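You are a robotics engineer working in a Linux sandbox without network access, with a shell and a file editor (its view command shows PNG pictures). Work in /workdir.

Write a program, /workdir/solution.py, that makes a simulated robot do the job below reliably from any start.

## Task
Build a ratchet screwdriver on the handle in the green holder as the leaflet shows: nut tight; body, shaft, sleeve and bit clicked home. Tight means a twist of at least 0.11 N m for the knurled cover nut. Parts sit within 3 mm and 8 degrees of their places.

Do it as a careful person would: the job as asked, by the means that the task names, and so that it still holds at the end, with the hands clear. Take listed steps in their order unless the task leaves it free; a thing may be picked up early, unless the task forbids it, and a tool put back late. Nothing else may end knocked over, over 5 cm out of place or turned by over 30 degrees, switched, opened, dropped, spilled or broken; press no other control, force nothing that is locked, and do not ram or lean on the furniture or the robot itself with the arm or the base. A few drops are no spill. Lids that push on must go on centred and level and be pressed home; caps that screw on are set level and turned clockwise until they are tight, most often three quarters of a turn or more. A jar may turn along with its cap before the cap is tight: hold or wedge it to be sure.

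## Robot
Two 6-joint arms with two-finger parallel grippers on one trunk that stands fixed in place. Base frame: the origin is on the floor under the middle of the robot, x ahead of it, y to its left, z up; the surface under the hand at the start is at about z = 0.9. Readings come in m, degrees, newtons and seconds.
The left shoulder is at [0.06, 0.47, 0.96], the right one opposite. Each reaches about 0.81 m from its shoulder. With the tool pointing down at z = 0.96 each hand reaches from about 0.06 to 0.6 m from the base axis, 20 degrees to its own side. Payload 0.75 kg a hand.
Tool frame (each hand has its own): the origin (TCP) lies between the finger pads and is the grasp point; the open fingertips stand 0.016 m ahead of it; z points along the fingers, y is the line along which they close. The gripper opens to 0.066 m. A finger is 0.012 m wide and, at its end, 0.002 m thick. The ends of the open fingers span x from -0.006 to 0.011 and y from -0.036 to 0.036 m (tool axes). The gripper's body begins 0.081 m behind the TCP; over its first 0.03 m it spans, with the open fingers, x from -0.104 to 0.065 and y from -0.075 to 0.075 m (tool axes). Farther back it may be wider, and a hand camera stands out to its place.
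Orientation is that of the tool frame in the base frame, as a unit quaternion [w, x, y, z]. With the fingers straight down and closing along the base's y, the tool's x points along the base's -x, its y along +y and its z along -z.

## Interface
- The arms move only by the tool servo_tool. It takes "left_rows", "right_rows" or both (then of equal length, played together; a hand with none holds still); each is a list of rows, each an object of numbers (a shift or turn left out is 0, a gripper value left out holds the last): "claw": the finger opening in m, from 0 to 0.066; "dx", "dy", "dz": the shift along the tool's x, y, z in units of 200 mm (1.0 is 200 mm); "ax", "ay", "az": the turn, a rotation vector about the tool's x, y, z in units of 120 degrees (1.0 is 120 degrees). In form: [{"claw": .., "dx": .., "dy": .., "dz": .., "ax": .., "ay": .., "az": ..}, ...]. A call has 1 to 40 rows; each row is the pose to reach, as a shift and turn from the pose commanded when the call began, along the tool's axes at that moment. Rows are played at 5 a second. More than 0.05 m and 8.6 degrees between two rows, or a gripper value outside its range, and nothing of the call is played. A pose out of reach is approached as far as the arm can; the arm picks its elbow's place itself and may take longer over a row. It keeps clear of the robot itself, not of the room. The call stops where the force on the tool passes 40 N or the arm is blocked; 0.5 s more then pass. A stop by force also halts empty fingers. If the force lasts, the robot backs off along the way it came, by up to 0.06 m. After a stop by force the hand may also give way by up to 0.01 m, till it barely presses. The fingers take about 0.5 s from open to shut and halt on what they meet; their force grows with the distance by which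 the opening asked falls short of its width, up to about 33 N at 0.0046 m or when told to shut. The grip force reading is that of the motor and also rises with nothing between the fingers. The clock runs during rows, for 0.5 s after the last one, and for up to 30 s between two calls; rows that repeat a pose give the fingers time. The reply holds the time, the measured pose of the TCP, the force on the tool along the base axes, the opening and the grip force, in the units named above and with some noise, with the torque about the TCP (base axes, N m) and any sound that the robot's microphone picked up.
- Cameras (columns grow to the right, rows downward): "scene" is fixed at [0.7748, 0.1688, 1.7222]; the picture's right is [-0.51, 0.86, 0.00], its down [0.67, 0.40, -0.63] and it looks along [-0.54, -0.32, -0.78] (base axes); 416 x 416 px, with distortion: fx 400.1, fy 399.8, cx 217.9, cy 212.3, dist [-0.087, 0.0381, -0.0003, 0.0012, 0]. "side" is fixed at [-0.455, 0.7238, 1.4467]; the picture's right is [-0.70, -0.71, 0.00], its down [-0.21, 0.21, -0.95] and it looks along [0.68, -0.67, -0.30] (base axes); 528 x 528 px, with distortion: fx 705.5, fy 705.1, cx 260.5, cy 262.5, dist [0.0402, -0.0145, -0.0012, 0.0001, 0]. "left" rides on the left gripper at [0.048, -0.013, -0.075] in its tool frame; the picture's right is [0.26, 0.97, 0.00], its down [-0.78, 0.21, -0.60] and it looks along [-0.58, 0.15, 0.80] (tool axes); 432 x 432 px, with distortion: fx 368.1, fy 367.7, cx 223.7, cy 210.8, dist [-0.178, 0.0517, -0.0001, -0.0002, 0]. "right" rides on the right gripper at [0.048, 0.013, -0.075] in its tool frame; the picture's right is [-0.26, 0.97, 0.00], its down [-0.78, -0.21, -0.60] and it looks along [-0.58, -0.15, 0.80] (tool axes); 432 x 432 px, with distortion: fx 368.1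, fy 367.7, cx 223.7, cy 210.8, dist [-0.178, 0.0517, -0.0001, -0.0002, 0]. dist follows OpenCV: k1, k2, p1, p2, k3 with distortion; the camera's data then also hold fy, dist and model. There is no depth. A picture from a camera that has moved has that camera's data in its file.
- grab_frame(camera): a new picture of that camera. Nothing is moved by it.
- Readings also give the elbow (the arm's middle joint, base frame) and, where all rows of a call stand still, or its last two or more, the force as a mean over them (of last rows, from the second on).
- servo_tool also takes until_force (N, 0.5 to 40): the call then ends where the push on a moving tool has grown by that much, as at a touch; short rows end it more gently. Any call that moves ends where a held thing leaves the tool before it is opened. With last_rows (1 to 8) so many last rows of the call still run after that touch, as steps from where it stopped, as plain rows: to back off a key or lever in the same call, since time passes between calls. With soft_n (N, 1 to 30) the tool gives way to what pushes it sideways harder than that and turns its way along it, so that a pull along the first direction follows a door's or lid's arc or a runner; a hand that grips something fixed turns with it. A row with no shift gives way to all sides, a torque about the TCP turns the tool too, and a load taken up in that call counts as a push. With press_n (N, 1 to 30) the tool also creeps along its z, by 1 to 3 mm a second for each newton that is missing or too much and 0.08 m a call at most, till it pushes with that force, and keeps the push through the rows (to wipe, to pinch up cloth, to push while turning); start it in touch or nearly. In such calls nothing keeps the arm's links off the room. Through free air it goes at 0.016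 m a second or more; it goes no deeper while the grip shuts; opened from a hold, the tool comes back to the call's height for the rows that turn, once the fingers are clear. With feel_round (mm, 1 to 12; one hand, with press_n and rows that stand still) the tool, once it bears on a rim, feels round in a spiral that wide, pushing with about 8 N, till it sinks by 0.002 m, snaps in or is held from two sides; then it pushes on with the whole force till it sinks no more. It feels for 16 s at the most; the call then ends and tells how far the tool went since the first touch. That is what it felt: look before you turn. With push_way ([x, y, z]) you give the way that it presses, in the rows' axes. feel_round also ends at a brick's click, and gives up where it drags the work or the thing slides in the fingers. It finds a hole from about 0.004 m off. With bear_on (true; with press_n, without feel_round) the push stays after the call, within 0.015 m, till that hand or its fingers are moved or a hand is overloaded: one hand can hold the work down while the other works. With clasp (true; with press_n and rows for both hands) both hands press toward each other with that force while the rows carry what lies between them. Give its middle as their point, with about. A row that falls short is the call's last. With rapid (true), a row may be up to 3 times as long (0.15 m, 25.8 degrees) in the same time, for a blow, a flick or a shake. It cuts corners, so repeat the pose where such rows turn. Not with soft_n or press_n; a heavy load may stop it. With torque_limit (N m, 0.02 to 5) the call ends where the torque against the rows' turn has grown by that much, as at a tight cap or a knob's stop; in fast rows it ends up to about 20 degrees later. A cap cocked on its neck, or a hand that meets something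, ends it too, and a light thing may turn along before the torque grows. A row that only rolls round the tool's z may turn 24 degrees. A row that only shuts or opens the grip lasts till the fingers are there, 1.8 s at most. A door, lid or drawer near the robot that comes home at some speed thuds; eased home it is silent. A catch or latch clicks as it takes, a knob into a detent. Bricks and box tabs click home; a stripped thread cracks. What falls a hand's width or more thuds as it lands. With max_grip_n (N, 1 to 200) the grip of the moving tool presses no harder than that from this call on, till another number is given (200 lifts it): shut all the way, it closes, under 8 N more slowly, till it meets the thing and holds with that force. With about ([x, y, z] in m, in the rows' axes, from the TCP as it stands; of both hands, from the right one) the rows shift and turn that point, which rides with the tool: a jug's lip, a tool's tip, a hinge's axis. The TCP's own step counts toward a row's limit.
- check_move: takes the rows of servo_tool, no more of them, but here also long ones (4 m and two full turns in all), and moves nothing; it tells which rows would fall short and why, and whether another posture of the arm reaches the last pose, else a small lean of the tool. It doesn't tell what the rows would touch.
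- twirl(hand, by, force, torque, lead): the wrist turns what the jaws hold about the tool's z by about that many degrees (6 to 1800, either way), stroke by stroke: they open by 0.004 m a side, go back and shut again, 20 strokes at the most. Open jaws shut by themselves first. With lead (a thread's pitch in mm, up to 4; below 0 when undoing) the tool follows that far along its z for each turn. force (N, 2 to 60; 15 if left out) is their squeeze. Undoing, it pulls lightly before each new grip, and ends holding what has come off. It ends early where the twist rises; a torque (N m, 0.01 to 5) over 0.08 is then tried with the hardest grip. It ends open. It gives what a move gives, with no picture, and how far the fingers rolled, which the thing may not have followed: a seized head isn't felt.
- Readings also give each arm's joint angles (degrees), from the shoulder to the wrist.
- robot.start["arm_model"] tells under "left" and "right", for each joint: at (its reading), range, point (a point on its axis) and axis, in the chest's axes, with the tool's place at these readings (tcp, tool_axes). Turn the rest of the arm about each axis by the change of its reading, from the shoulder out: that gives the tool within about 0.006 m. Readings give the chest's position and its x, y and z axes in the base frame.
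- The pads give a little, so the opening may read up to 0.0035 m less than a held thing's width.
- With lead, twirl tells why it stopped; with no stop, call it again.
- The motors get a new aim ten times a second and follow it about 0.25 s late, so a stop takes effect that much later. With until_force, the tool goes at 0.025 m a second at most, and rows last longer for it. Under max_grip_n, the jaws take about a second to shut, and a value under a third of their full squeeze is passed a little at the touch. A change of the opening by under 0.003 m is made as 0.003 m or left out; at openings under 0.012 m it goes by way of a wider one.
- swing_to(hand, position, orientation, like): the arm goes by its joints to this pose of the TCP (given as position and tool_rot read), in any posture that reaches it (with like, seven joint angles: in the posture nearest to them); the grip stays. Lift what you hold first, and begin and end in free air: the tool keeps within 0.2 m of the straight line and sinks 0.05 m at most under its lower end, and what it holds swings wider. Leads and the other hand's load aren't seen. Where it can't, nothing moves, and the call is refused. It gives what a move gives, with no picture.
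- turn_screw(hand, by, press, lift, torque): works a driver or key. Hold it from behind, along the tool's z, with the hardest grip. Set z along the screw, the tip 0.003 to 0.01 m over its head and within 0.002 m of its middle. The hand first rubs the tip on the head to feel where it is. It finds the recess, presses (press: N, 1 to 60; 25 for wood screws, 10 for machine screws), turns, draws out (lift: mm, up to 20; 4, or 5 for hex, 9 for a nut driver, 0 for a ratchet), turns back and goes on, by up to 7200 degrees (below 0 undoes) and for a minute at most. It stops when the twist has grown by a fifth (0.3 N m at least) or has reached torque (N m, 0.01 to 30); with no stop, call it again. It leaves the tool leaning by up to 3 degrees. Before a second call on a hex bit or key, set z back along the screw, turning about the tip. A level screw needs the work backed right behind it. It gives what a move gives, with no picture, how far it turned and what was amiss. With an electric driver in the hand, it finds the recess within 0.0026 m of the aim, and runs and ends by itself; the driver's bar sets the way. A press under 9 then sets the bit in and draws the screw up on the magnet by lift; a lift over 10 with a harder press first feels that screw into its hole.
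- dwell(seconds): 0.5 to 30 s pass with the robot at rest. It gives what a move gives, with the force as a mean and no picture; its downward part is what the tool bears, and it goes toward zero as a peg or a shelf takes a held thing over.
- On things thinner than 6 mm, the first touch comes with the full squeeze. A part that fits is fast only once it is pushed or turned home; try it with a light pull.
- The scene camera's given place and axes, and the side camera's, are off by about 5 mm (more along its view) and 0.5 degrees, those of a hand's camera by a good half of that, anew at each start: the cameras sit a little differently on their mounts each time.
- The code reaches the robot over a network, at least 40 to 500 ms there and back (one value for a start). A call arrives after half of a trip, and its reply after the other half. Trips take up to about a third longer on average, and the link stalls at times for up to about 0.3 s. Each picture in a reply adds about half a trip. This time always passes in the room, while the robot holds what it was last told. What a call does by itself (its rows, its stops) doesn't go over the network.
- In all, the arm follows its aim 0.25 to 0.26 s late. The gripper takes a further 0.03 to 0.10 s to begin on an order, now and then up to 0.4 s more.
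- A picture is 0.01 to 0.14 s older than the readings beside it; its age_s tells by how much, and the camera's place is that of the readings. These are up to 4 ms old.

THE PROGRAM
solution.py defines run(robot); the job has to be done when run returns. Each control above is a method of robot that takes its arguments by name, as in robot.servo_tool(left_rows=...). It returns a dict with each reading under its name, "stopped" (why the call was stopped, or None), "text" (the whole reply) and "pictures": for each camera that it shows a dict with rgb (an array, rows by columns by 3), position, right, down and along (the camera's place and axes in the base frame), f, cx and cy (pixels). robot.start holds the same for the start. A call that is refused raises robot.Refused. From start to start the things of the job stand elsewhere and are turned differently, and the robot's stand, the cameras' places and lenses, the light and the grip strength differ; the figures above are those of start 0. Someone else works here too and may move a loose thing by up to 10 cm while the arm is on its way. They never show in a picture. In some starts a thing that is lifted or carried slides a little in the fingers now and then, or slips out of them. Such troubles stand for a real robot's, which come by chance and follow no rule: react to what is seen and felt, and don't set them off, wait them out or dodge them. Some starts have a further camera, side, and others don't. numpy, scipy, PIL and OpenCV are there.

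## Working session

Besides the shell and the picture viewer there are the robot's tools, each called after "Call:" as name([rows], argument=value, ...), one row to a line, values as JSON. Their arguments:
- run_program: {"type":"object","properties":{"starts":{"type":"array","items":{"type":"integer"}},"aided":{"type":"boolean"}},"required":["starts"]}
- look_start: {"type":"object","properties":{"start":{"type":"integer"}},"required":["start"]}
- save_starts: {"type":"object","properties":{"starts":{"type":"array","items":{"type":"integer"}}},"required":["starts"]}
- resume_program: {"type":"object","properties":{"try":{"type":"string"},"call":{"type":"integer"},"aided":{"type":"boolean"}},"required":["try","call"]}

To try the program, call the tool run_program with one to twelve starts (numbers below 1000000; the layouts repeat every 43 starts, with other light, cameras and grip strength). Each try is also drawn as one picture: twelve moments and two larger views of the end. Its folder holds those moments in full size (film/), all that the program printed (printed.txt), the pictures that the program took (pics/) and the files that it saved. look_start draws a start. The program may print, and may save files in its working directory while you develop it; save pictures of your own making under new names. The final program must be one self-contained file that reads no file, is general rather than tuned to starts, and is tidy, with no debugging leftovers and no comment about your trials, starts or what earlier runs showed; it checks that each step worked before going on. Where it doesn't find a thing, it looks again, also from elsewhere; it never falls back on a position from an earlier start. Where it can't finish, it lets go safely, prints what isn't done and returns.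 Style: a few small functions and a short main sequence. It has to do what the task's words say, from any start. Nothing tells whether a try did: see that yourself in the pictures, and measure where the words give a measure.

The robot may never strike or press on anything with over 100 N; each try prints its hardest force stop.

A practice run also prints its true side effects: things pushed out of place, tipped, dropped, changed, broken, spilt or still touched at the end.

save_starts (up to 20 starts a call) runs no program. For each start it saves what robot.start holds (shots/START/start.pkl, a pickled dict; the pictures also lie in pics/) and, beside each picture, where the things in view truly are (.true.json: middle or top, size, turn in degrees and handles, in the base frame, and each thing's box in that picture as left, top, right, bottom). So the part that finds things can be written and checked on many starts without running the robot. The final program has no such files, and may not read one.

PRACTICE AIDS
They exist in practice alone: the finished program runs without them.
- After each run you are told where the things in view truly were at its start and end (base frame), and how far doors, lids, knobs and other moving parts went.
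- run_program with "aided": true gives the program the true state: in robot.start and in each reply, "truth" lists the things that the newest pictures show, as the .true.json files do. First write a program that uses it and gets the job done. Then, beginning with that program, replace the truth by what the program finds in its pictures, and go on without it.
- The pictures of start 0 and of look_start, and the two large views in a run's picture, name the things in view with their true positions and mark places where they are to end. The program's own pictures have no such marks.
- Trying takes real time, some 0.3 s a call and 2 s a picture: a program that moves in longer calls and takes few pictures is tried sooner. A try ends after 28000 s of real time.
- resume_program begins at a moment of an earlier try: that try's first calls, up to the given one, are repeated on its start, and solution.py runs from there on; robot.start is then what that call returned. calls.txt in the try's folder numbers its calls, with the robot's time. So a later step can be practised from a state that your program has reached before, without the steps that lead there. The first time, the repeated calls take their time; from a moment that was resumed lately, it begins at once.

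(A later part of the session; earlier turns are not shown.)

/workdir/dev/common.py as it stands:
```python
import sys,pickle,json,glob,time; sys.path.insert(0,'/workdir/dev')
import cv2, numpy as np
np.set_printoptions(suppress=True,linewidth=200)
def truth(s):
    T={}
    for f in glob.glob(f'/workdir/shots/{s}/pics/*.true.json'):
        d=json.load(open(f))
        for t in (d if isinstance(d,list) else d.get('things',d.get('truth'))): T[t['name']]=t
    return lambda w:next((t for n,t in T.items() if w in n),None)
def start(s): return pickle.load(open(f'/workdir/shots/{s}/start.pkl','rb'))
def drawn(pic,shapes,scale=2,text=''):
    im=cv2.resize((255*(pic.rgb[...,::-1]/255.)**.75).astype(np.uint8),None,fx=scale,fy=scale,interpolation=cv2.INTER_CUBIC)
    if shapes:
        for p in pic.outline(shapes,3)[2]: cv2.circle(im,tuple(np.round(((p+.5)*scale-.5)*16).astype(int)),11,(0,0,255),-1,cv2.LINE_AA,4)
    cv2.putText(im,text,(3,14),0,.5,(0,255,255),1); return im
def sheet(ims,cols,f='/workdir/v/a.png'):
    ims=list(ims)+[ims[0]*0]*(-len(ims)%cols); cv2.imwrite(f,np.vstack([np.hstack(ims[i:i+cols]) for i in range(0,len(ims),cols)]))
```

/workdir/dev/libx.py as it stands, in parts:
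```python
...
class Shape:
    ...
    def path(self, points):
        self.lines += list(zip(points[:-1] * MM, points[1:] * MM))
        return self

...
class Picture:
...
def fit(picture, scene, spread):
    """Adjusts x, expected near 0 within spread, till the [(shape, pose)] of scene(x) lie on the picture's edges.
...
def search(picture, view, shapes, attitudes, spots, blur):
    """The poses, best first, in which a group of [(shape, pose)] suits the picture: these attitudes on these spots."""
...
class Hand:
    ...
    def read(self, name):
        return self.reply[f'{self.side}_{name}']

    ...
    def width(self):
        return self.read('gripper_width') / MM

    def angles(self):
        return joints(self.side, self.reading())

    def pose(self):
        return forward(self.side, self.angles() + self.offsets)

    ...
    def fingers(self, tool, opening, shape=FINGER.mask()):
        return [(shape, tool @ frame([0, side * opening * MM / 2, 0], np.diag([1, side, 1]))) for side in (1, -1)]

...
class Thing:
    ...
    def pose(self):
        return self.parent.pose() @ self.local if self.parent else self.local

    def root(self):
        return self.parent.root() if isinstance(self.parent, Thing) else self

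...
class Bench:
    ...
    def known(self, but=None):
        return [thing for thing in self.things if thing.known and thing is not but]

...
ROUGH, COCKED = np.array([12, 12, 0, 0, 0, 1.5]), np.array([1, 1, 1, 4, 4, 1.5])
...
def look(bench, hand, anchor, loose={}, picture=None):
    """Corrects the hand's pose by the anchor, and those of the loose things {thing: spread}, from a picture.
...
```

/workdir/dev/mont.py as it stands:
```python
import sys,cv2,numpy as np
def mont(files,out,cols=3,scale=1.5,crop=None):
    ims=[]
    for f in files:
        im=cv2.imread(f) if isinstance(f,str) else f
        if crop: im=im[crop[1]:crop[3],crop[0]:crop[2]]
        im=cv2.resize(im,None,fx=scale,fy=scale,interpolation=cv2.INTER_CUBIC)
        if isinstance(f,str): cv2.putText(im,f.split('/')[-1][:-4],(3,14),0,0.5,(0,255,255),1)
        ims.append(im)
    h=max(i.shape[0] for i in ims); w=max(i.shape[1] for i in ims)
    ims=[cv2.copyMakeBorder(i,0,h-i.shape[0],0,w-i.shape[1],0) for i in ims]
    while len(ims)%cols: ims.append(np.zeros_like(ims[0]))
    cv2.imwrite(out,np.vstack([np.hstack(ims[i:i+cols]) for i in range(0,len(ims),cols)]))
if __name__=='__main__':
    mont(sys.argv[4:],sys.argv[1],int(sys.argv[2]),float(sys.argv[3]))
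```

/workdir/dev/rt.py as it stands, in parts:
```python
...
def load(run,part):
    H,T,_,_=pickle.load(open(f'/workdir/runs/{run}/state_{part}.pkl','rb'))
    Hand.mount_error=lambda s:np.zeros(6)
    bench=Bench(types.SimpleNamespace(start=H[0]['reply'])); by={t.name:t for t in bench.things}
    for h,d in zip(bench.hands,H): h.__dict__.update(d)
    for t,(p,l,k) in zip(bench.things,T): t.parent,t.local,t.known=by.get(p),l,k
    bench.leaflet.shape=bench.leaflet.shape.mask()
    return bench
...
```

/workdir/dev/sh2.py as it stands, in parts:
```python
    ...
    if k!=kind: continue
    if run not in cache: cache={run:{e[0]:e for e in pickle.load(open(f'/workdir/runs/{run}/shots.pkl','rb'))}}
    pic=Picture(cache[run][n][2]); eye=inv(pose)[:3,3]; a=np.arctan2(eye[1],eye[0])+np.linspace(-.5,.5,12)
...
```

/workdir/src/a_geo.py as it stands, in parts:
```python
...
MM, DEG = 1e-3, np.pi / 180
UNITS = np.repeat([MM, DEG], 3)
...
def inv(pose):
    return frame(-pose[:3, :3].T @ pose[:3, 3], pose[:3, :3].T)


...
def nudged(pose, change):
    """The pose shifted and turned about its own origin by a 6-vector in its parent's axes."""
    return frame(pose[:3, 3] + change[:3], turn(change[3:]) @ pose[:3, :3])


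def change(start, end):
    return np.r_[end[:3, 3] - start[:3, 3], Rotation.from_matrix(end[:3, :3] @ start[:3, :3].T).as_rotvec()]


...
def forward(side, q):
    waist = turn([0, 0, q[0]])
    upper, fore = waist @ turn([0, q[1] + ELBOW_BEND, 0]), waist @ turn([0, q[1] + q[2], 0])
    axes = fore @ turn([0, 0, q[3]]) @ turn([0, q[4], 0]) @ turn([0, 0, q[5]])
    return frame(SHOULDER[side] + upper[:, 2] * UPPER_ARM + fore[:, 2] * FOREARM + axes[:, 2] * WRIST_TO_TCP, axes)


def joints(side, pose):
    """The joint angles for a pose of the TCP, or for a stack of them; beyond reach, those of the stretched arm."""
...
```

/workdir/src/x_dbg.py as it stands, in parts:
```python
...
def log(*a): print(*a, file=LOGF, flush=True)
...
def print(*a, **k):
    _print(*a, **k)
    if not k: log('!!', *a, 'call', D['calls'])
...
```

```bash
cd /workdir/runs; sed -n '50,63p;121,150p;217,222p;358,470p' 051_start117/log.txt | cut -c1-135 | grep -vE "among|sight" | head -150; cd ..; python dev/mont.py v/a.png 4 0.42 runs/051_start117/0{23,24}*.jpg $(ls runs/051_start117/*pawl2.jpg | head -6)
```

```text
     sink [-0.2 0.6 -0.9 0.2 -0.0 0.2] F[-0.2, 0.5, -2.2] w29.5 3 True
   look 35 r d1.1 [-0.6 -0.2 1.1 -0.3 0.0 -0.1] 0.71 handle:0.61 body:0.75 [0.0 0.0 -0.0 -0.0 -0.0 -0.0] T 
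  release [-0.9 -0.1 2.1 0.1 -0.1 0.1] F[-0.2, 0.5, -2.2] w29.5
   look 36 r d0.9 [-0.9 0.7 -0.1 0.0 0.2 0.2] 0.64  body:0.70 [0.1 0.0 -0.7 0.1 -0.4 -0.1] T 
   look 37 r d3.7 [0.0 0.0 0.0 0.0 0.0 0.0] 0.14/0.17  body:0.10 [0.0 0.0 0.0 0.0 0.0 0.0] T 
!! the body is not where it was call 100
 recover [None, None] [21.5, 36.5]
MOUNT body call 103 clock 311.3 real 506
 find body
   look 38 r d0.5 [0.0 0.0 -0.1 0.0 -0.0 -0.0] 0.62  body:0.69 [0.8 0.4 1.5 -0.9 1.7 -0.1] T 
   look 39 r d0.5 [0.0 0.0 -0.1 -0.0 -0.0 0.0] 0.64 holder:0.61 body:0.71 [0.1 0.1 -0.2 -0.1 0.2 0.0] T 
 found [ 0.415 -0.221  0.997] T 
 plan pawl 2 right cost 57 lean 30 30 w5 to body up [0.414, -0.23, 1.019] [70, 43, 50, -28, 76, 70] [44, -1, 98, -24, 64, 54] 0s
   look 68 r d6.0 [0.0 0.0 0.0 0.0 0.0 0.0] 0.16/0.09  pawl 2:0.15 [0.0 0.0 0.0 0.0 0.0 0.0] T 
!! the pawl 2 is not where it was call 240
 recover [None, None] [19.8, 10.7]
MOUNT pawl 2 call 243 clock 656.3 real 929
 find pawl 2
   look 69 l d6.0 [7.5 -4.7 0.8 0.2 -0.7 3.8] 0.60 board:0.79 pawl 2:0.68 [-0.2 0.1 -0.0 -0.2 -0.1 -3.6] T 
   look 70 l d0.5 [0.0 -0.0 -0.0 -0.0 -0.0 0.0] 0.61 board:0.80 pawl 2:0.67 [0.0 -0.0 0.0 0.0 0.0 -0.1] T 
 found [0.347 0.054 0.916] T 
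 plan pawl 2 right cost 73 lean 30 30 w5 to body up [0.414, -0.229, 1.019] [71, 45, 45, -29, 80, 73] [44, -2, 98, -23, 63, 51] 24s
   look 71 r d6.0 [0.0 0.0 0.0 0.0 0.0 0.0] 0.12/0.12  pawl 2:0.07 [0.0 0.0 0.0 0.0 0.0 0.0] T 
!! the pawl 2 is not where it was call 251
 recover [None, None] [19.8, 66.0]
MOUNT pawl 2 call 254 clock 718.5 real 1047
 find pawl 2
   look 72 l d6.0 [7.2 -4.5 0.9 0.3 -0.7 3.7] 0.64 board:0.82 pawl 2:0.70 [0.1 0.1 -0.0 -0.0 -0.0 -0.7] T 
   look 73 l d0.5 [-0.0 -0.0 0.0 0.0 0.0 0.0] 0.65 board:0.82 pawl 2:0.70 [-0.0 0.0 -0.0 0.0 0.0 -0.0] T 
 found [0.347 0.054 0.916] T 
 plan pawl 2 right cost 79 lean 30 30 w5 to body up [0.415, -0.231, 1.019] [71, 46, 45, -29, 80, 73] [43, -2, 99, -22, 62, 49] 17s
   look 74 r d6.0 [0.0 0.0 0.0 0.0 0.0 0.0] 0.10/0.14  pawl 2:-1.00 [0.0 0.0 0.0 0.0 0.0 0.0] T 
   look 75 r d6.0 [0.0 0.0 0.0 0.0 0.0 0.0] 0.17/0.16  pawl 2:0.20 [0.0 0.0 0.0 0.0 0.0 0.0] T 
!! the pawl 2 is not where it was call 264
 recover [None, None] [19.8, 66.0]
MOUNT pawl 2 call 267 clock 782.8 real 1155
 find pawl 2
   look 76 l d6.0 [0.0 -0.3 0.0 0.0 -0.1 -0.0] 0.64 board:0.82 pawl 2:0.72 [-0.1 -0.0 -0.0 -0.0 -0.1 1.1] T 
   look 77 l d0.5 [-0.0 -0.0 -0.0 0.0 -0.0 0.0] 0.64 board:0.82 pawl 2:0.71 [0.0 -0.0 0.0 -0.0 0.0 0.0] T 
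 plan nut right cost 2 lean 10 10 w39 to body up [0.414, -0.221, 1.033] [47, 30, 68, 0, 71, -2] [34, 8, 82, 2, 80, -11] 3s
   look 110 r d4.0 [0.0 0.0 0.0 0.0 0.0 0.0] 0.20/0.25  nut:0.13 [0.0 0.0 0.0 0.0 0.0 0.0] T 
!! the nut is not where it was call 456
 recover [None, None] [50.8, 16.8]
MOUNT nut call 459 clock 1252.6 real 1546
 find nut
MOUNT bit call 744 clock 1927.0 real 2179
 plan none
   look 184 l d6.0 [4.4 0.3 -0.3 -0.0 -0.8 -1.2] 0.73  board:0.82 T 
!! the hands find no way to take the bit to its place call 750
 recover [None, None] [0.0, 0.0]
MOUNT bit call 753 clock 1967.6 real 2201
   look 187 r d4.0 [0.9 -2.5 1.3 -0.1 0.2 -0.1] 0.66  board:0.92 [6.5 -8.8 0.0 0.0 0.0 -1.5] T 
   look 188 l d6.0 [1.9 -2.3 -1.3 -0.2 -0.1 -0.0] 0.89  board:0.90 T 
 find bit
   look 189 r d4.0 [1.3 0.6 1.0 0.8 2.1 -4.0] 0.22/0.34  bit:0.06 [-2.2 -1.7 -0.0 -0.3 -0.1 2.8] T 
   look 190 r d0.5 [0.0 0.0 0.0 0.0 0.0 0.0] 0.35/0.35  bit:0.06 [-0.0 -0.0 -0.0 -0.0 -0.0 0.0] T 
   look 191 r d3.2 [0.0 0.0 0.0 0.0 0.0 0.0] 0.61/0.67  board:0.02 T 
  glance bit 1.01 [0.499, -0.114, 0.903] T 
   look 200 r d3.7 [-1.2 -1.5 0.5 -0.1 -0.1 0.1] 0.38/0.37  board:0.45 T 
  glance bit 1.02 [0.496, -0.103, 0.903] T 
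   look 204 r d0.5 [0.0 0.0 0.3 -0.0 -0.0 -0.0] 0.55  bit:0.64 [-0.1 0.1 -0.0 0.2 0.2 -0.1] T 
   look 205 r d0.5 [-0.1 0.1 0.1 -0.0 -0.0 -0.0] 0.57  bit:0.66 [0.1 -0.0 -0.0 0.1 0.0 -0.1] T 
 found [ 0.501 -0.119  0.903] T 
 plan bit right cost 196 lean -29 65 w8 to table up [0.358, 0.011, 0.925] [50, 49, 45, -29, 88, -53] [77, 34, 86, -74, 63, 111] 12s
   look 206 r d6.0 [0.0 0.0 0.0 0.0 0.0 0.0] 0.21/0.28  bit:0.34 [0.0 0.0 0.0 0.0 0.0 0.0] T 
!! the bit is not where it was call 778
 recover [None, None] [16.8, 66.0]
MOUNT bit call 781 clock 2074.4 real 2274
 find bit
   look 207 r d6.0 [-4.7 -2.8 0.4 0.0 -1.2 0.8] 0.50  bit:0.65 [0.0 -1.1 0.0 -0.1 0.1 1.5] T 
   look 208 r d0.5 [-0.0 0.0 0.0 -0.0 -0.0 0.0] 0.53  bit:0.68 [0.0 -0.0 -0.0 0.0 0.0 -0.1] T 
 found [ 0.501 -0.12   0.903] T 
 plan bit right cost 201 lean -29 65 w8 to table up [0.338, -0.008, 0.925] [50, 48, 47, -29, 87, -53] [80, 42, 71, -65, 85, 112] 10s
   look 209 r d4.0 [0.0 0.0 0.0 0.0 0.0 0.0] 0.17/0.21  bit:0.27 [0.0 0.0 0.0 0.0 0.0 0.0] T 
!! the bit is not where it was call 785
 recover [None, None] [16.5, 66.0]
MOUNT bit call 788 clock 2108.8 real 2297
 find bit
   look 210 r d1.6 [-0.1 0.1 0.2 -0.0 -0.1 -0.0] 0.59  bit:0.65 [0.5 0.1 -0.0 0.1 0.1 -0.5] T 
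   look 211 r d0.5 [-0.0 0.0 0.0 -0.0 -0.0 -0.0] 0.58  bit:0.64 [0.0 -0.0 -0.0 0.0 0.0 -0.0] T 
 found [ 0.502 -0.12   0.903] T 
 plan bit right cost 205 lean -25 69 w8 to table up [0.357, -0.029, 0.925] [49, 46, 49, -25, 83, -54] [41, 18, 115, 108, 43, -133] 12s
   look 212 r d4.0 [0.0 0.0 0.0 0.0 0.0 0.0] 0.32/0.30  bit:0.37 [0.1 0.2 0.0 -0.1 0.2 0.4] T 
   look 213 r d4.0 [0.0 0.0 0.0 0.0 0.0 0.0] 0.36/0.38  bit:0.43 [0.5 0.5 -0.0 -0.3 0.3 -0.3] T 
   look 214 r d4.0 [-3.2 -3.6 -1.0 1.1 0.9 -1.5] 0.51  bit:0.58 [0.0 0.1 0.0 -0.1 -0.1 0.9] T 
  picked F[3.6, 4.2, 1.2] w4.3
   route bit 3 [-37.  44.  71.] [-33.  49. 163.] 5s
   look 215 r d6.0 [3.1 -0.9 -0.7 -0.9 -1.3 -3.2] 0.53 board:0.47 bit:0.74 [-0.6 0.2 1.1 -2.5 -0.4 -0.6] T 
   look 216 r d0.8 [0.0 0.0 0.0 0.0 0.0 0.0] 0.30/0.34 board:0.11 bit:0.78 [0.2 0.1 -0.1 -1.4 3.0 -0.3] T 
     < 818  the right forearm leant on something, up to 4 N
  release [-1.7 0.5 -1.8 -1.2 -0.1 0.8] F[-3.8, -1.7, 4.6] w4.3
!! the way is blocked call 824
 recover [None, None] [12.3, 66.0]
MOUNT bit call 827 clock 2214.7 real 2367
 plan bit right cost 30 lean 10 11 w6 to sleeve up [0.414, -0.221, 1.12] [59, 33, 63, -8, 78, 50] [36, 11, 59, -2, 99, 11] 0s
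!! the way is blocked call 827
 recover [None, None] [18.2, 66.0]
MOUNT bit call 830 clock 2224.0 real 2375
 plan bit right cost 23 lean 15 16 w6 to sleeve up [0.414, -0.221, 1.12] [60, 30, 68, -12, 72, 53] [37, 7, 66, -3, 92, 12] 0s
   look 217 r d4.0 [-9.7 4.4 -0.5 -0.8 -0.1 -0.4] 0.38/0.40  bit:0.05 [-0.2 0.2 -0.0 0.0 -0.1 0.0] T 
!! the bit is not where it was call 833
 recover [None, None] [21.3, 66.0]
MOUNT bit call 836 clock 2245.0 real 2387
 find bit
   look 218 r d4.0 [-13.0 2.8 -1.7 0.6 1.3 -1.8] 0.67/0.52 board:0.62 bit:0.39 [13.2 23.6 0.0 -0.6 -0.6 3.5] T 
   look 219 r d0.5 [-0.0 0.0 0.0 -0.0 -0.0 0.0] 0.82/0.82 board:0.93 bit:0.41 [-0.1 -0.0 -0.0 -0.0 -0.1 -0.0] T 
 found [ 0.366 -0.002  0.925] T 
 plan bit right cost 18 lean 19 21 w6 to sleeve up [0.414, -0.221, 1.12] [56, 29, 71, 5, 61, -19] [37, 3, 72, -5, 85, 13] 0s
   look 220 r d2.2 [-8.6 -2.6 -0.1 0.3 0.7 -3.0] 0.39/0.62  bit:0.52 [6.5 0.9 0.2 0.1 -0.5 -11.2] T 
   look 221 r d1.2 [0.4 -1.2 -0.0 -0.3 0.7 0.2] 0.50/0.53  bit:0.43 [-0.1 0.2 -0.0 0.2 -0.6 -1.5] T 
   look 222 r d1.1 [-0.7 -0.5 0.2 0.1 0.7 0.4] 0.40/0.42  bit:0.33 [0.4 0.1 0.0 -0.9 -0.9 0.5] T 
!! the fingers have missed the bit call 851
 recover [None, None] [0.0, 66.0]
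MOUNT bit call 854 clock 2282.6 real 2405
 find bit
   look 223 l d6.0 [-2.2 -0.7 -1.6 0.4 -1.1 -0.0] 0.45/0.48 board:0.40 bit:0.21 [3.1 -1.4 0.0 -0.2 0.2 -5.2] T 
   look 224 l d0.5 [0.0 0.1 0.0 0.0 -0.0 -0.0] 0.50/0.49 board:0.41 bit:0.23 [-0.0 -0.0 -0.0 -0.0 0.0 -0.0] T 
   look 225 l d4.0 [-3.1 0.2 -1.1 -0.1 -0.0 -3.2] 0.40/0.67  board:0.88 T 
  glance bit 1.10 [0.37, 0.001, 0.928] T 
   look 234 r d2.0 [-6.6 0.1 -4.1 1.1 1.0 -0.1] 0.53  board:0.67 T 
  glance bit 0.88 [0.373, -0.001, 0.928] T 
   look 237 r d0.5 [-0.1 -0.1 -0.2 -0.0 0.0 -0.0] 0.63 board:0.67 bit:0.58 [-0.6 0.1 -0.0 0.2 0.3 1.0] T 
   look 238 r d0.5 [-0.0 -0.0 0.0 -0.0 0.0 -0.0] 0.64 board:0.67 bit:0.58 [-0.0 -0.0 -0.0 0.0 0.1 0.0] T 
 found [0.383 0.012 0.928] T 
 plan bit right cost 127 lean 40 -50 w8 to table up [0.315, -0.086, 0.925] [57, 20, 95, -5, 25, 7] [76, 35, 73, -44, 96, -60] 12s
   look 239 r d2.6 [-1.4 -0.5 1.2 -0.3 -0.2 -0.1] 0.59  bit:0.53 [-0.0 0.1 -0.0 0.4 0.3 0.1] T 
   look 240 r d0.8 [-0.1 -0.2 0.7 -0.1 -0.2 0.0] 0.55  bit:0.50 [0.3 0.1 0.0 0.0 0.2 0.3] T 
   look 241 r d0.8 [-0.2 -0.2 0.7 -0.2 -0.1 0.1] 0.58  bit:0.57 [0.2 0.1 -0.0 0.1 0.2 -0.0] T 
```

```bash
cd /workdir; R=runs/051_start117; python dev/mont.py v/a.png 4 0.45 $R/037*.jpg $R/068*.jpg $R/071*.jpg $R/110*.jpg $R/206*.jpg $R/209*.jpg runs/051_start113/059*.jpg runs/051_start113/062*.jpg; cat dev/rt.py; sed -n '222,247p' $R/log.txt | cut -c1-120 | grep -v sight
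```

```text
from common import *
import types
src=open('/workdir/dev/libx.py').read(); exec(src)
def load(run,part):
    H,T,_,_=pickle.load(open(f'/workdir/runs/{run}/state_{part}.pkl','rb'))
    Hand.mount_error=lambda s:np.zeros(6)
    bench=Bench(types.SimpleNamespace(start=H[0]['reply'])); by={t.name:t for t in bench.things}
    for h,d in zip(bench.hands,H): h.__dict__.update(d)
    for t,(p,l,k) in zip(bench.things,T): t.parent,t.local,t.known=by.get(p),l,k
    bench.leaflet.shape=bench.leaflet.shape.mask()
    return bench
if __name__=='__main__':
    b=load('031_start4','bit'); b.parts[-1].known=False; ob=Obstacles(b.known()); h=b.right
    S=pickle.load(open('/workdir/runs/031_start4/shots.pkl','rb')); p0=[s for s in S if s[0]==136][0][3]
    print(p0[:3,3],(joints('right',p0)/DEG).round())
    h.pose=lambda:p0
    pts=apply(frame([.329,-.123,.903])@spin(z=159)@spin(y=90),SHAPES['bit'].skin)
    for k in range(6):
        _,tool=vantage(b,pts,.16,ob,[h]); w=h.way(route(h,tool,66,ob,None),20); q=joints('right',w)/DEG
        print(tool[:3,3].round(3),q[-1].round(),'min',q.min(0).round(),'max',q.max(0).round(),'step',abs(np.diff(q,axis=0)).max(0).round())
    d=json.load(open('/workdir/shots/4/pics/000_scene.true.json'))
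    for t in (d if isinstance(d,list) else d.get('things',d.get('truth'))):
        if 'leaf' in t['name'] or 'board' in t['name'] or 'bit' in t['name']: print(t)
 find nut
   look 111 r d4.0 [0.7 0.4 1.1 0.4 0.3 0.6] 0.39/0.44 board:0.89 nut:0.08 [-5.3 9.7 0.0 0.5 -0.3 -0.1] T 
   look 112 r d0.5 [-0.0 0.0 0.0 -0.0 -0.0 0.0] 0.46/0.47 board:0.89 nut:0.09 [-0.0 0.1 0.0 0.0 -0.1 -0.0] T 
    among 9 [-0.2 1.6 0.1 0.2 -0.7 -0.0] yaw 4
   look 113 r d0.6 [-0.3 0.1 0.3 -0.1 0.0 -0.0] 0.41/0.43 board:0.89 nut:0.10 [-5.0 -4.5 -0.0 -0.1 0.4 -0.0] T 
   look 114 r d0.5 [-0.0 0.0 0.0 -0.0 -0.0 -0.0] 0.42/0.43 board:0.89 nut:0.11 [-0.0 -0.0 -0.0 -0.0 0.1 0.0] T 
    among 11 [-0.2 -0.0 -0.0 -0.1 0.2 -0.0] yaw 4
   look 115 r d4.0 [3.1 2.0 1.1 -0.2 1.1 0.7] 0.73  board:0.91 T 
  glance nut 0.85 [0.395, -0.026, 0.937] T 
   look 124 r d2.7 [0.9 -0.2 0.8 -0.1 -0.1 0.1] 0.73  board:0.90 T 
  glance nut 0.80 [0.395, -0.028, 0.937] T 
   look 128 r d0.5 [0.2 0.4 0.9 0.1 -0.1 0.0] 0.69 board:0.90 nut:0.62 [0.1 -0.1 -0.0 -0.5 0.1 -0.2] T 
   look 129 r d0.5 [-0.0 -0.0 0.0 -0.0 -0.0 0.0] 0.68 board:0.90 nut:0.57 [0.0 0.0 -0.0 -0.0 -0.0 0.0] T 
    among 57 [0.0 0.0 -0.0 -0.1 -0.0 0.0] yaw -0
 found [ 0.396 -0.028  0.925] T 
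```

View /workdir/v/a.png

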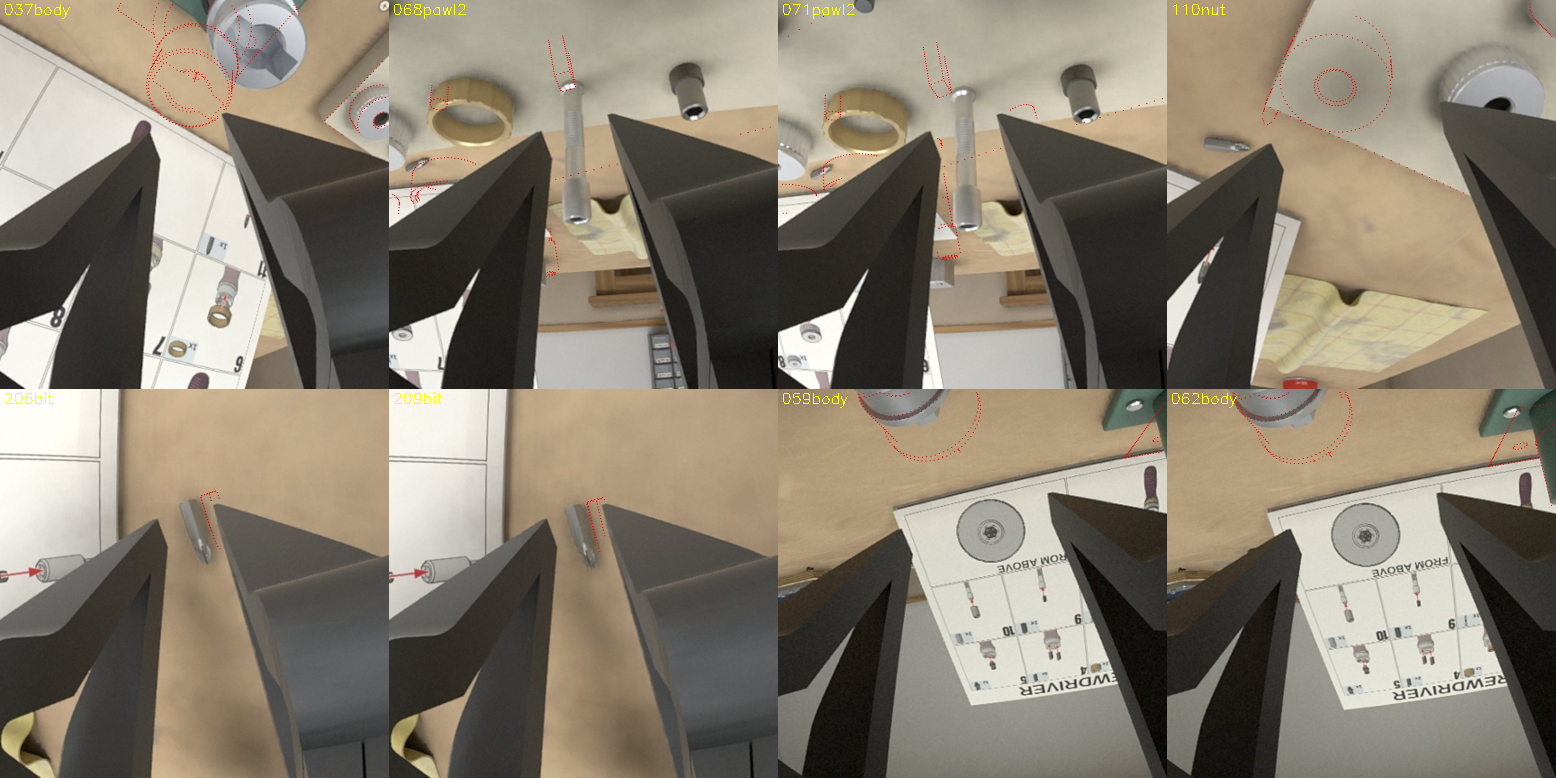

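```bash
cd /workdir/dev; cat > t_reg.py <<'E'
from rt import *
import time
CASES=[('051_start117',37,'body1','body'),('051_start117',68,'pawl2','pawl 2'),('051_start117',71,'pawl21','pawl 2'),('051_start117',74,'pawl22','pawl 2'),('051_start117',75,'pawl22','pawl 2'),
('051_start117',206,'bit2','bit'),('051_start117',209,'bit3','bit'),('051_start117',212,'bit3','bit'),('051_start117',216,'bit3','bit'),('051_start113',59,'body2','body'),('051_start113',62,'body3','body')]
def setup(run,n,state,name):
    b=load(run,state); S=[s for s in pickle.load(open(f'/workdir/runs/{run}/shots.pkl','rb')) if s[0]==n][0]
    h=b.right if S[1]=='right' else b.left; p=[t for t in b.things if t.name==name][0]; p.known=True
    h.pose=lambda:S[3]; h.width=lambda:S[5]; h.checked=None; got=[]; h.correct=got.append
    return b,h,p,Picture(S[2]),got
if __name__=='__main__':
  for c in CASES:
    b,h,p,pic,got=setup(*c); tool=h.pose(); things=b.known(); masks=h.fingers(inv(h.mount),h.width())
    scene=lambda x:[(t.shape,inv(nudged(tool,x)@h.mount)@t.pose()) for t in things]+masks
    res=[]; t0=time.time()
    for k in range(14):
        x0=np.random.normal(0,np.repeat([8,3],3))*UNITS*(k>0)
        s,x,o,m=fit(pic,lambda x:scene(x0+x),np.repeat([6,3],3)*UNITS); res.append((s,x0+x))
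    s,x=max(res,key=lambda r:r[0])
    print(c[:2],' '.join('%.0f'%(100*r[0]) for r in res),(x/UNITS).round(1),(joints(h.side,tool)/DEG).round(),'%.1fs'%((time.time()-t0)/14),flush=True)
E
python t_reg.py
```

```text
('051_start117', 37) 16 22 14 28 13 12 16 9 52 31 13 33 11 8 [ 23.3 -13.5   1.4  -1.2  -1.5   0.3] [ 35.  11.  72.   1.  89. -11.] 0.5s
('051_start117', 68) 19 14 20 20 16 11 61 11 37 17 13 21 11 14 [ 27.2 -20.1   2.   -4.4  -0.6   4. ] [ 70.  43.  43. -27.  81.  67.] 0.4s
('051_start117', 71) 18 12 15 21 18 21 14 22 16 17 15 12 12 20 [16.8 -7.5 19.  -4.9  3.8  3.7] [ 71.  46.  38. -28.  86.  70.] 0.4s
('051_start117', 74) 10 18 14 22 16 11 16 12 14 10 20 15 16 14 [-14.3  -0.5 -11.4  -0.7  -1.1   8.2] [ 71.  46.  38. -28.  86.  70.] 0.4s
('051_start117', 75) 18 18 14 16 14 14 22 17 19 17 18 21 15 17 [-9.5 -8.3 -4.8 -0.6  2.3 -0.9] [ 71.  47.  41. -28.  83.  72.] 0.4s
('051_start117', 206) 20 49 22 24 27 2 20 24 35 52 35 23 3 29 [-7.6 -6.2  0.9  3.9  1.3 -1.9] [ 50.  49.  39. -29.  93. -55.] 0.2s
('051_start117', 209) 19 21 19 12 17 23 1 13 16 20 19 26 20 27 [-3.2 -6.6 -4.9  4.7  0.1  1.3] [ 50.  48.  43. -29.  91. -56.] 0.2s
('051_start117', 212) 31 27 57 25 21 44 51 26 54 18 58 53 24 54 [-7.5 -1.8 -4.8 -3.1 -5.1 -5.2] [ 49.  46.  45. -25.  88. -56.] 0.2s
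('051_start117', 216) 25 70 39 5 78 48 47 44 44 7 42 45 46 22 [ -3.5  -5.6  -4.6   1.9 -16.6  -7.5] [  42.   16.  116.  109.   39. -131.] 0.2s
('051_start113', 59) 45 43 24 28 39 13 47 26 47 48 12 18 22 10 [ 5.3 17.1 16.2 -1.  -3.   1. ] [ 69. -29. 149. -59.  56. 103.] 0.3s
('051_start113', 62) 25 15 20 15 14 7 24 24 15 11 54 31 25 9 [11.6 20.8 12.4 -1.9 -3.3  0.9] [ 68. -29. 149. -60.  54. 101.] 0.2s
```

```bash
cd /workdir/dev; python - <<'E'
from rt import *
np.set_printoptions(suppress=True,linewidth=200)
b=load('051_start117','pawl21'); last=None
for a,o in b.right.memory[::-1]:
    if last is None or abs(a-last[0]).sum()>10*DEG or abs(o-last[1]).sum()>2*DEG:
        print((a/DEG).round(),(o/DEG).round(1),(change(forward('right',a),forward('right',a+o))/UNITS).round(1))
    last=a,o
E
head -30 ../runs/051_start117/log.txt | cut -c1-150
```

```text
[ 47.   0.  72.   0. 107.  47.] [ 2.2  0.6 -0.4 -3.6  1.   0.6] [-1.2  0.3 -1.4 -3.2 -1.8  0.5]
[ 61.  21.  47.   4. 112.  43.] [ 4.6  1.4 -1.7 -3.3  1.7  6.8] [-21.7  11.7  -2.6  -2.7  -2.1  -3.4]
[ 43.  20.  64.   3. 101.  -7.] [ 4.1 -3.2  5.1 -2.6 -0.5  6.4] [-29.1   2.1  -1.7  -3.3  -1.1  -2.5]
[  43.   36.   60.  -20.   71. -123.] [ 2.6 -8.3 13.6 -1.  -5.  12.1] [-40.8  -5.9   2.9   3.8  -0.9  -6.6]
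[54. 34. 52. -0. 73.  3.] [ 3.3 -0.7  1.5 -5.9  1.1  5.6] [-16.4   1.   -3.1  -3.6  -2.3  -2.3]
[55. 33. 58.  3. 68.  3.] [ 3.4 -0.4  1.1 -6.   1.   5.9] [-15.9   2.   -3.6  -3.5  -2.5  -2.1]
[32.  2. 85.  4. 72.  4.] [ 2.6 -0.4  1.3 -6.3 -0.1  5. ] [-3.3 -3.5 -5.5 -4.3 -1.7 -2.4]
[34.  2. 92.  2. 65.  7.] [ 2.6 -0.5  1.1 -6.   0.2  5.3] [-4.9 -2.2 -3.4 -3.8 -1.7 -1.9]
[34.  2. 87.  2. 71.  6.] [ 2.7 -0.4  1.  -5.8  0.4  5.2] [-5.1 -1.9 -3.5 -3.8 -1.6 -2.2]
[ 33.   3.  84.   7.  87. -11.] [ 2.7 -0.6  1.3 -4.3 -0.3  4.8] [-6.3  0.3 -4.1 -3.6 -1.5 -2.3]
[ 32.  12.  70.   5.  90. -16.] [ 2.2 -0.7  1.2 -4.5  0.3  3.8] [-5.8 -2.3 -2.1 -3.8 -1.3 -2.2]
[58. 34. 58.  4. 67.  1.] [ 2.9 -0.1  0.6 -5.6  0.9  4.7] [-12.5   1.5  -3.8  -3.2  -2.7  -1.3]
[ 31.   0.  88.   8.  70. -13.] [ 1.6 -0.4  0.8 -3.5  0.5 -1.1] [-5.  -2.2 -4.4 -3.8 -1.4  2.6]
[ 55.  34.  55.  13.  72. -28.] [ 1.6 -0.   0.3 -3.8  0.8 -0.8] [-5.4 -1.8 -5.1 -3.1 -2.9  2.4]
[ 56.  34.  59.  12.  68. -23.] [ 1.6  0.1  0.2 -3.9  0.9 -0.7] [-5.8 -1.7 -5.2 -3.1 -2.8  2.5]
[40.  5. 80. -9. 79. 42.] [ 2.3  1.7 -2.  -4.7  3.5  2. ] [-1.8  0.4 -0.8 -4.9 -0.6 -0.7]
[40.  5. 86. -8. 73. 43.] [ 2.4  0.5 -0.2 -5.4  1.9  3.9] [-2.9 -1.7 -1.  -4.2 -1.7 -1.6]
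   sight 1 0.38 0.35 0.29 0.24 0.34 0.30 ([0.435, -0.217, 0.9], np.float64(1.0), 0) 2s
   sight 2 0.65 0.21 0.24 0.27 0.21 0.20 ([0.411, -0.218, 0.9], np.float64(1.0), -1) 3s
   look 3 r d6.0 [-1.2 0.3 -1.4 -3.2 -1.8 0.5] 0.71  holder:0.72 [4.8 -1.1 0.0 0.0 0.0 -0.1] T 
   sight 4 0.67 0.65 0.47 0.67 0.49 0.49 ([0.654, -0.248, 0.9], np.float64(1.0), 0) 2s
   look 5 r d0.5 [0.1 -0.0 0.2 0.0 -0.1 0.0] 0.68 holder:0.73 leaflet:0.62 [-23.8 -4.5 0.0 0.0 0.0 -1.0] T 
   sight 6 0.30 0.33 0.33 0.32 0.30 0.29 ([0.396, 0.131, 0.925], np.float64(1.0), 0) 26s
   sight 7 0.17 0.17 0.17 0.12 0.19 0.16 ([0.617, -0.164, 0.925], np.float64(1.0), -29) 46s
   sight 8 0.14 0.15 0.19 0.19 0.16 0.16 ([0.471, -0.162, 0.925], np.float64(1.0), -1) 20s
   sight 9 0.17 0.20 0.52 0.19 0.17 0.13 ([0.373, -0.001, 0.925], np.float64(1.0), -1) 55s
   look 10 r d6.0 [-16.9 10.3 0.4 -0.0 0.3 -3.7] 0.60  board:0.89 [-4.1 39.9 0.0 0.0 0.0 0.6] T 
   look 11 l d6.0 [-11.1 15.4 1.5 0.1 1.5 -7.0] 0.63  board:0.88 T 
 find bit
   look 12 r d6.0 [-25.4 0.1 0.9 0.2 0.5 -3.7] 0.37/0.50  board:0.91 T 
   sight 13 0.34 0.26 0.34 0.25 0.35 0.26 ([0.417, -0.034, 0.925], np.float64(1.0), 28) 5s
   sight 14 0.30 0.16 0.26 0.36 0.38 0.30 ([0.425, -0.077, 0.928], np.float64(0.0), -90) 2s
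   sight 15 0.26 0.22 0.16 0.25 0.27 0.27 ([0.431, 0.07, 0.928], np.float64(0.0), -91) 2s
   sight 16 0.26 0.28 0.24 0.19 0.32 0.17 ([0.424, -0.062, 0.928], np.float64(0.0), 86) 2s
   sight 17 0.50 0.45 0.45 0.48 0.43 0.31 ([0.482, -0.122, 0.903], np.float64(0.0), 110) 4s
   sight 18 0.40 0.38 0.35 0.31 0.29 0.25 ([0.339, -0.116, 0.9], np.float64(1.0), 46) 3s
   sight 19 0.28 0.19 0.16 0.20 0.26 0.14 ([0.373, -0.106, 0.903], np.float64(0.0), 179) 3s
   sight 20 0.33 0.39 0.26 0.28 0.30 0.23 ([0.523, -0.049, 0.903], np.float64(0.0), -99) 2s
  glance bit 0.93 [0.476, -0.106, 0.903] T 
   look 21 r d6.0 [-9.1 -20.7 -1.0 4.1 0.4 -5.4] 0.21/0.30  board:0.50 T 
   sight 22 0.35 0.55 0.53 0.49 0.37 0.45 ([0.471, -0.107, 0.9], np.float64(1.0), 42) 5s
  glance bit 0.83 [0.471, -0.107, 0.917] T 
   look 23 r d0.5 [-0.4 -0.0 -1.6 0.1 -0.1 0.0] 0.39/0.44  bit:0.66 [-0.5 -1.1 0.0 -0.3 1.3 -2.2] T 
   look 24 r d0.5 [-0.3 -0.2 -0.0 -0.0 0.0 0.0] 0.46/0.48  bit:0.66 [0.4 0.3 0.0 -0.0 0.1 -0.0] T 
    among 65 58 58 45 42 46 [0.4 0.3 0.0 -0.0 0.1 0.0] yaw 40
 found [ 0.471 -0.108  0.9  ] T 
 plan bit right cost 15 lean 14 15 w6 to sleeve up [0.419, -0.226, 1.12] [44, 33, 67, -8, 68, 36] [34, 8, 65, -1, 93, 9] 2s
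```

```bash
cd /workdir/dev; python - <<'E'
from rt import *
import glob,os
np.set_printoptions(suppress=True,linewidth=200)
out=[]
for d in sorted(glob.glob('../runs/0[45][0179]_start*')):
    r=os.path.basename(d)
    if r[:3] in('040','041'): continue
    try: a,b=load(r,'body'),load(r,'sleeve')
    except Exception as e: continue
    rel=lambda b:inv(b.holder.pose())@b.board.pose()
    e=change(rel(b),rel(a))/UNITS
    worst=[max(np.linalg.norm(change(forward(h.side,q),forward(h.side,q+o))[:3])/MM for q,o in h.memory) for h in b.hands]
    out.append(f"{r[:3]}_{r[9:]} {e[0]:.0f},{e[1]:.0f},{e[5]:.1f} R{worst[0]:.0f} L{worst[1]:.0f}")
for k in range(0,len(out),4): print(' | '.join(o.ljust(30) for o in out[k:k+4]))
E
```

```text
047_46 -0,2,0.2 R9 L6          | 047_47 1,1,0.1 R5 L10          | 047_49 2,2,-0.4 R14 L10        | 047_51 -1,0,0.3 R13 L14       
047_54 0,-1,0.3 R21 L11        | 047_58 -0,0,0.5 R14 L13        | 047_59 -1,-1,0.2 R16 L14       | 047_60 -1,1,0.2 R11 L13       
047_62 0,1,0.0 R16 L7          | 049_55 3,-1,-0.4 R18 L18       | 049_61 -0,-0,0.1 R8 L7         | 049_64 1,-0,0.1 R10 L15       
049_65 2,0,-0.1 R11 L8         | 049_66 -3,2,0.1 R11 L14        | 049_69 2,2,0.2 R6 L5           | 049_71 1,-0,0.2 R5 L18        
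049_73 1,-0,0.2 R11 L15        | 049_76 2,-2,-0.6 R14 L16       | 049_78 -1,1,0.4 R6 L7          | 049_86 1,1,0.3 R5 L9          
049_87 -1,0,0.4 R6 L8          | 050_100 -1,2,0.6 R10 L14       | 050_107 -0,-1,-0.2 R6 L10      | 050_114 1,1,0.1 R7 L11        
050_119 -5,-0,0.7 R9 L17       | 050_123 -2,-1,0.5 R15 L16      | 050_88 2,-0,-0.4 R18 L15       | 050_91 0,-1,0.0 R5 L7         
050_93 0,0,0.0 R27 L27         | 050_94 2,1,-0.6 R9 L6          | 050_96 -1,1,0.6 R10 L7         | 050_97 0,1,0.3 R7 L4          
050_99 2,-0,-0.5 R7 L10        | 051_106 2,-1,-0.1 R6 L11       | 051_110 1,0,-0.0 R15 L15       | 051_111 -2,2,1.2 R9 L6        
051_113 -0,1,0.3 R7 L7         | 051_115 0,-1,0.5 R6 L9         | 051_117 -29,-0,0.2 R42 L19     | 051_118 -2,-2,-0.1 R7 L9      
051_122 -0,-0,0.1 R9 L9        | 051_124 1,-0,-0.2 R9 L12       | 051_125 0,-1,0.1 R8 L11        | 051_77 -2,-0,0.3 R16 L3       
051_95 0,-0,-0.1 R15 L19      
```

```bash
cd /workdir; R=runs/051_start117; python dev/mont.py v/a.png 3 0.55 $R/003*.jpg $R/006*.jpg $R/009*.jpg $R/010*.jpg $R/011*.jpg $R/012*.jpg
```

```text
(no output)
```

View /workdir/v/a.png

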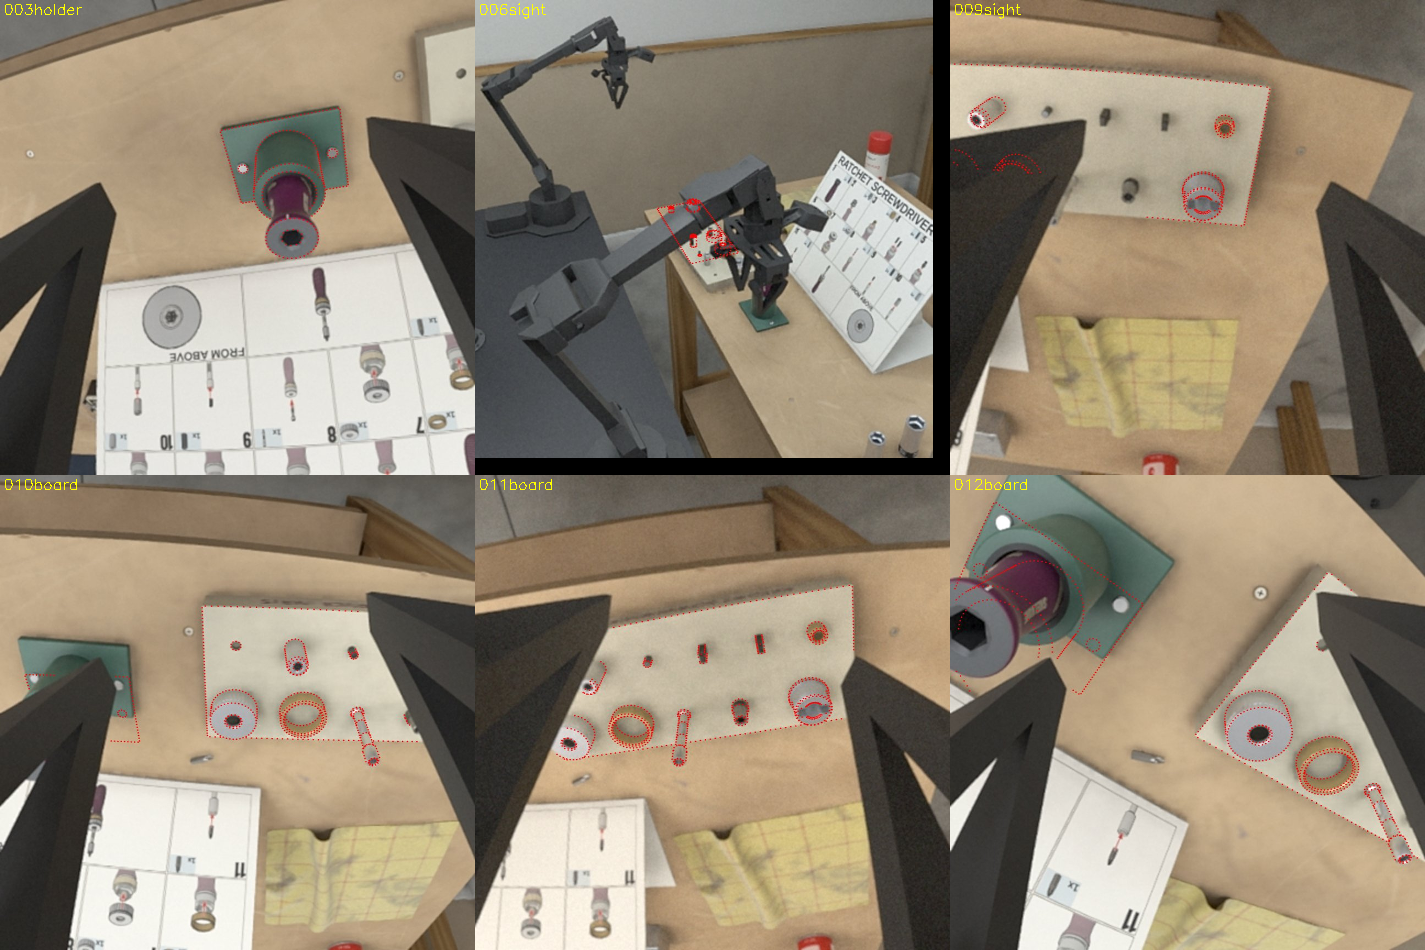

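```bash
cd /workdir/dev; cat > t_tie.py <<'E'
from rt import *
import glob,os,re,time
np.set_printoptions(suppress=True,linewidth=200)
rng=np.random.default_rng(int(sys.argv[2]))
for d in sorted(glob.glob(f'../runs/{sys.argv[1]}_start*')):
    r=os.path.basename(d); L=open(d+'/log.txt').read()
    n=int(re.search(r'look (\d+) r [^\n]* board:[\d.]+ \[',L)[1])
    S=[s for s in pickle.load(open(d+'/shots.pkl','rb')) if s[0]==n][0]; fin=load(r,'sleeve'); rel=lambda b:inv(b.holder.pose())@b.board.pose()
    err=rng.normal(0,[18,18,0,0,0,2])*UNITS; out=[]
    for variant in 'OA':
        b=load(r,'body'); h=b.right; b.parts[-1].known=False
        b.board.local=nudged(b.holder.pose()@rel(fin),err); st={'pose':S[3]}
        h.pose=lambda:st['pose']; h.width=lambda:S[5]; h.checked=None
        def correct(p): st['pose']=p; h.checked=h.angles()
        h.correct=correct; pic=Picture(S[2]); m0={}
        if variant=='A':
            grp=[t for t in b.things if t.root() is b.board]
            for t in grp: t.known=False
            m0=look(b,h,b.holder,picture=pic)
            for t in grp: t.known=True
        m=look(b,h,b.board,{b.board:ROUGH},pic); e=change(rel(fin),rel(b))/UNITS
        out.append(f"{variant} {e[0]:.0f},{e[1]:.0f},{e[5]:.1f} b{m.get(b.board,-1):.2f} h{m0.get(b.holder,-1):.2f}/{m.get(b.holder,-1):.2f}".ljust(38))
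    print(r[9:].ljust(4),str((err/UNITS)[:2].round()).ljust(12),*out,flush=True)
E
(python t_tie.py 051 0 > /tmp/a.txt &  python t_tie.py 050 1 > /tmp/b.txt; wait); cat /tmp/a.txt /tmp/b.txt
```

```text
106  [ 2. -2.]    O 1,-1,0.1 b0.88 h-1.00/0.76           A 1,0,0.1 b0.85 h0.77/0.77            
110  [23. 17.]    O 1,1,0.1 b0.88 h-1.00/0.74            A 1,0,0.1 b0.88 h0.74/0.74            
111  [-42.  -4.]  O -2,3,1.2 b0.80 h-1.00/0.67           A -2,3,1.2 b0.80 h0.67/0.68           
113  [ 7. 19.]    O -0,2,0.2 b0.91 h-1.00/0.71           A -0,2,0.2 b0.91 h0.73/0.71           
115  [16.  2.]    O 2,0,-0.4 b0.79 h-1.00/0.67           A 2,0,-0.4 b0.76 h0.67/0.67           
117  [-18.  -4.]  O -2,-1,0.6 b0.88 h-1.00/0.69          A -3,-3,0.9 b0.73 h0.76/0.77          
118  [-12.  -2.]  O -1,-1,0.1 b0.90 h-1.00/0.71          A -1,-1,0.0 b0.90 h0.72/0.71          
122  [24. 14.]    O 0,-1,0.1 b0.88 h-1.00/0.71           A 0,-1,0.0 b0.86 h0.72/0.71           
124  [32. 24.]    O 1,-1,-0.1 b0.90 h-1.00/0.70          A 0,-1,-0.1 b0.90 h0.71/0.71          
125  [-23.   7.]  O 1,-0,0.0 b0.90 h-1.00/0.75           A 1,-0,0.0 b0.89 h0.76/0.75           
77   [ -8. -21.]  O -0,1,-0.0 b0.87 h-1.00/0.74          A 1,0,-0.2 b0.85 h0.74/0.73           
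95   [29. 24.]    O 1,-2,-0.3 b0.88 h-1.00/0.76          A 1,-2,-0.3 b0.88 h0.76/0.76          
100  [ 6. 15.]    O 0,1,0.4 b0.90 h-1.00/0.78            A -0,2,0.4 b0.88 h0.79/0.79           
107  [-10.  10.]  O -0,-1,-0.2 b0.84 h-1.00/0.68         A -0,-1,-0.2 b0.82 h0.69/0.69         
114  [-13.  -3.]  O 1,0,0.1 b0.91 h-1.00/0.73            A 1,0,0.0 b0.91 h0.75/0.74            
119  [-14.  -5.]  O -4,-1,0.7 b0.82 h-1.00/0.67          A -4,-1,0.6 b0.78 h0.68/0.67          
123  [-49. -34.]  O -1,-1,0.4 b0.86 h-1.00/0.73          A 0,-1,0.2 b0.85 h0.73/0.74           
88   [ 38. -20.]  O 16,-16,-0.7 b0.86 h-1.00/0.29        A 4,-1,-0.8 b0.79 h0.76/0.75          
91   [ -9. -30.]  O 0,-1,0.1 b0.89 h-1.00/0.76           A -0,-1,0.1 b0.87 h0.78/0.78          
93   [ -1. -17.]  O 1,-0,-0.2 b0.87 h-1.00/0.66          A 1,-0,-0.2 b0.83 h0.66/0.65          
94   [11. 16.]    O 3,-0,-0.6 b0.81 h-1.00/0.76          A 2,-0,-0.4 b0.76 h0.78/0.77          
96   [ 16. -19.]  O 1,1,0.3 b0.85 h-1.00/0.75            A 0,1,0.3 b0.84 h0.76/0.75            
97   [1. 5.]      O 1,1,0.3 b0.88 h-1.00/0.77            A 0,1,0.5 b0.87 h0.77/0.76            
99   [ 4. 14.]    O -0,-1,-0.1 b0.89 h-1.00/0.72         A -1,-1,-0.1 b0.88 h0.74/0.73         
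```

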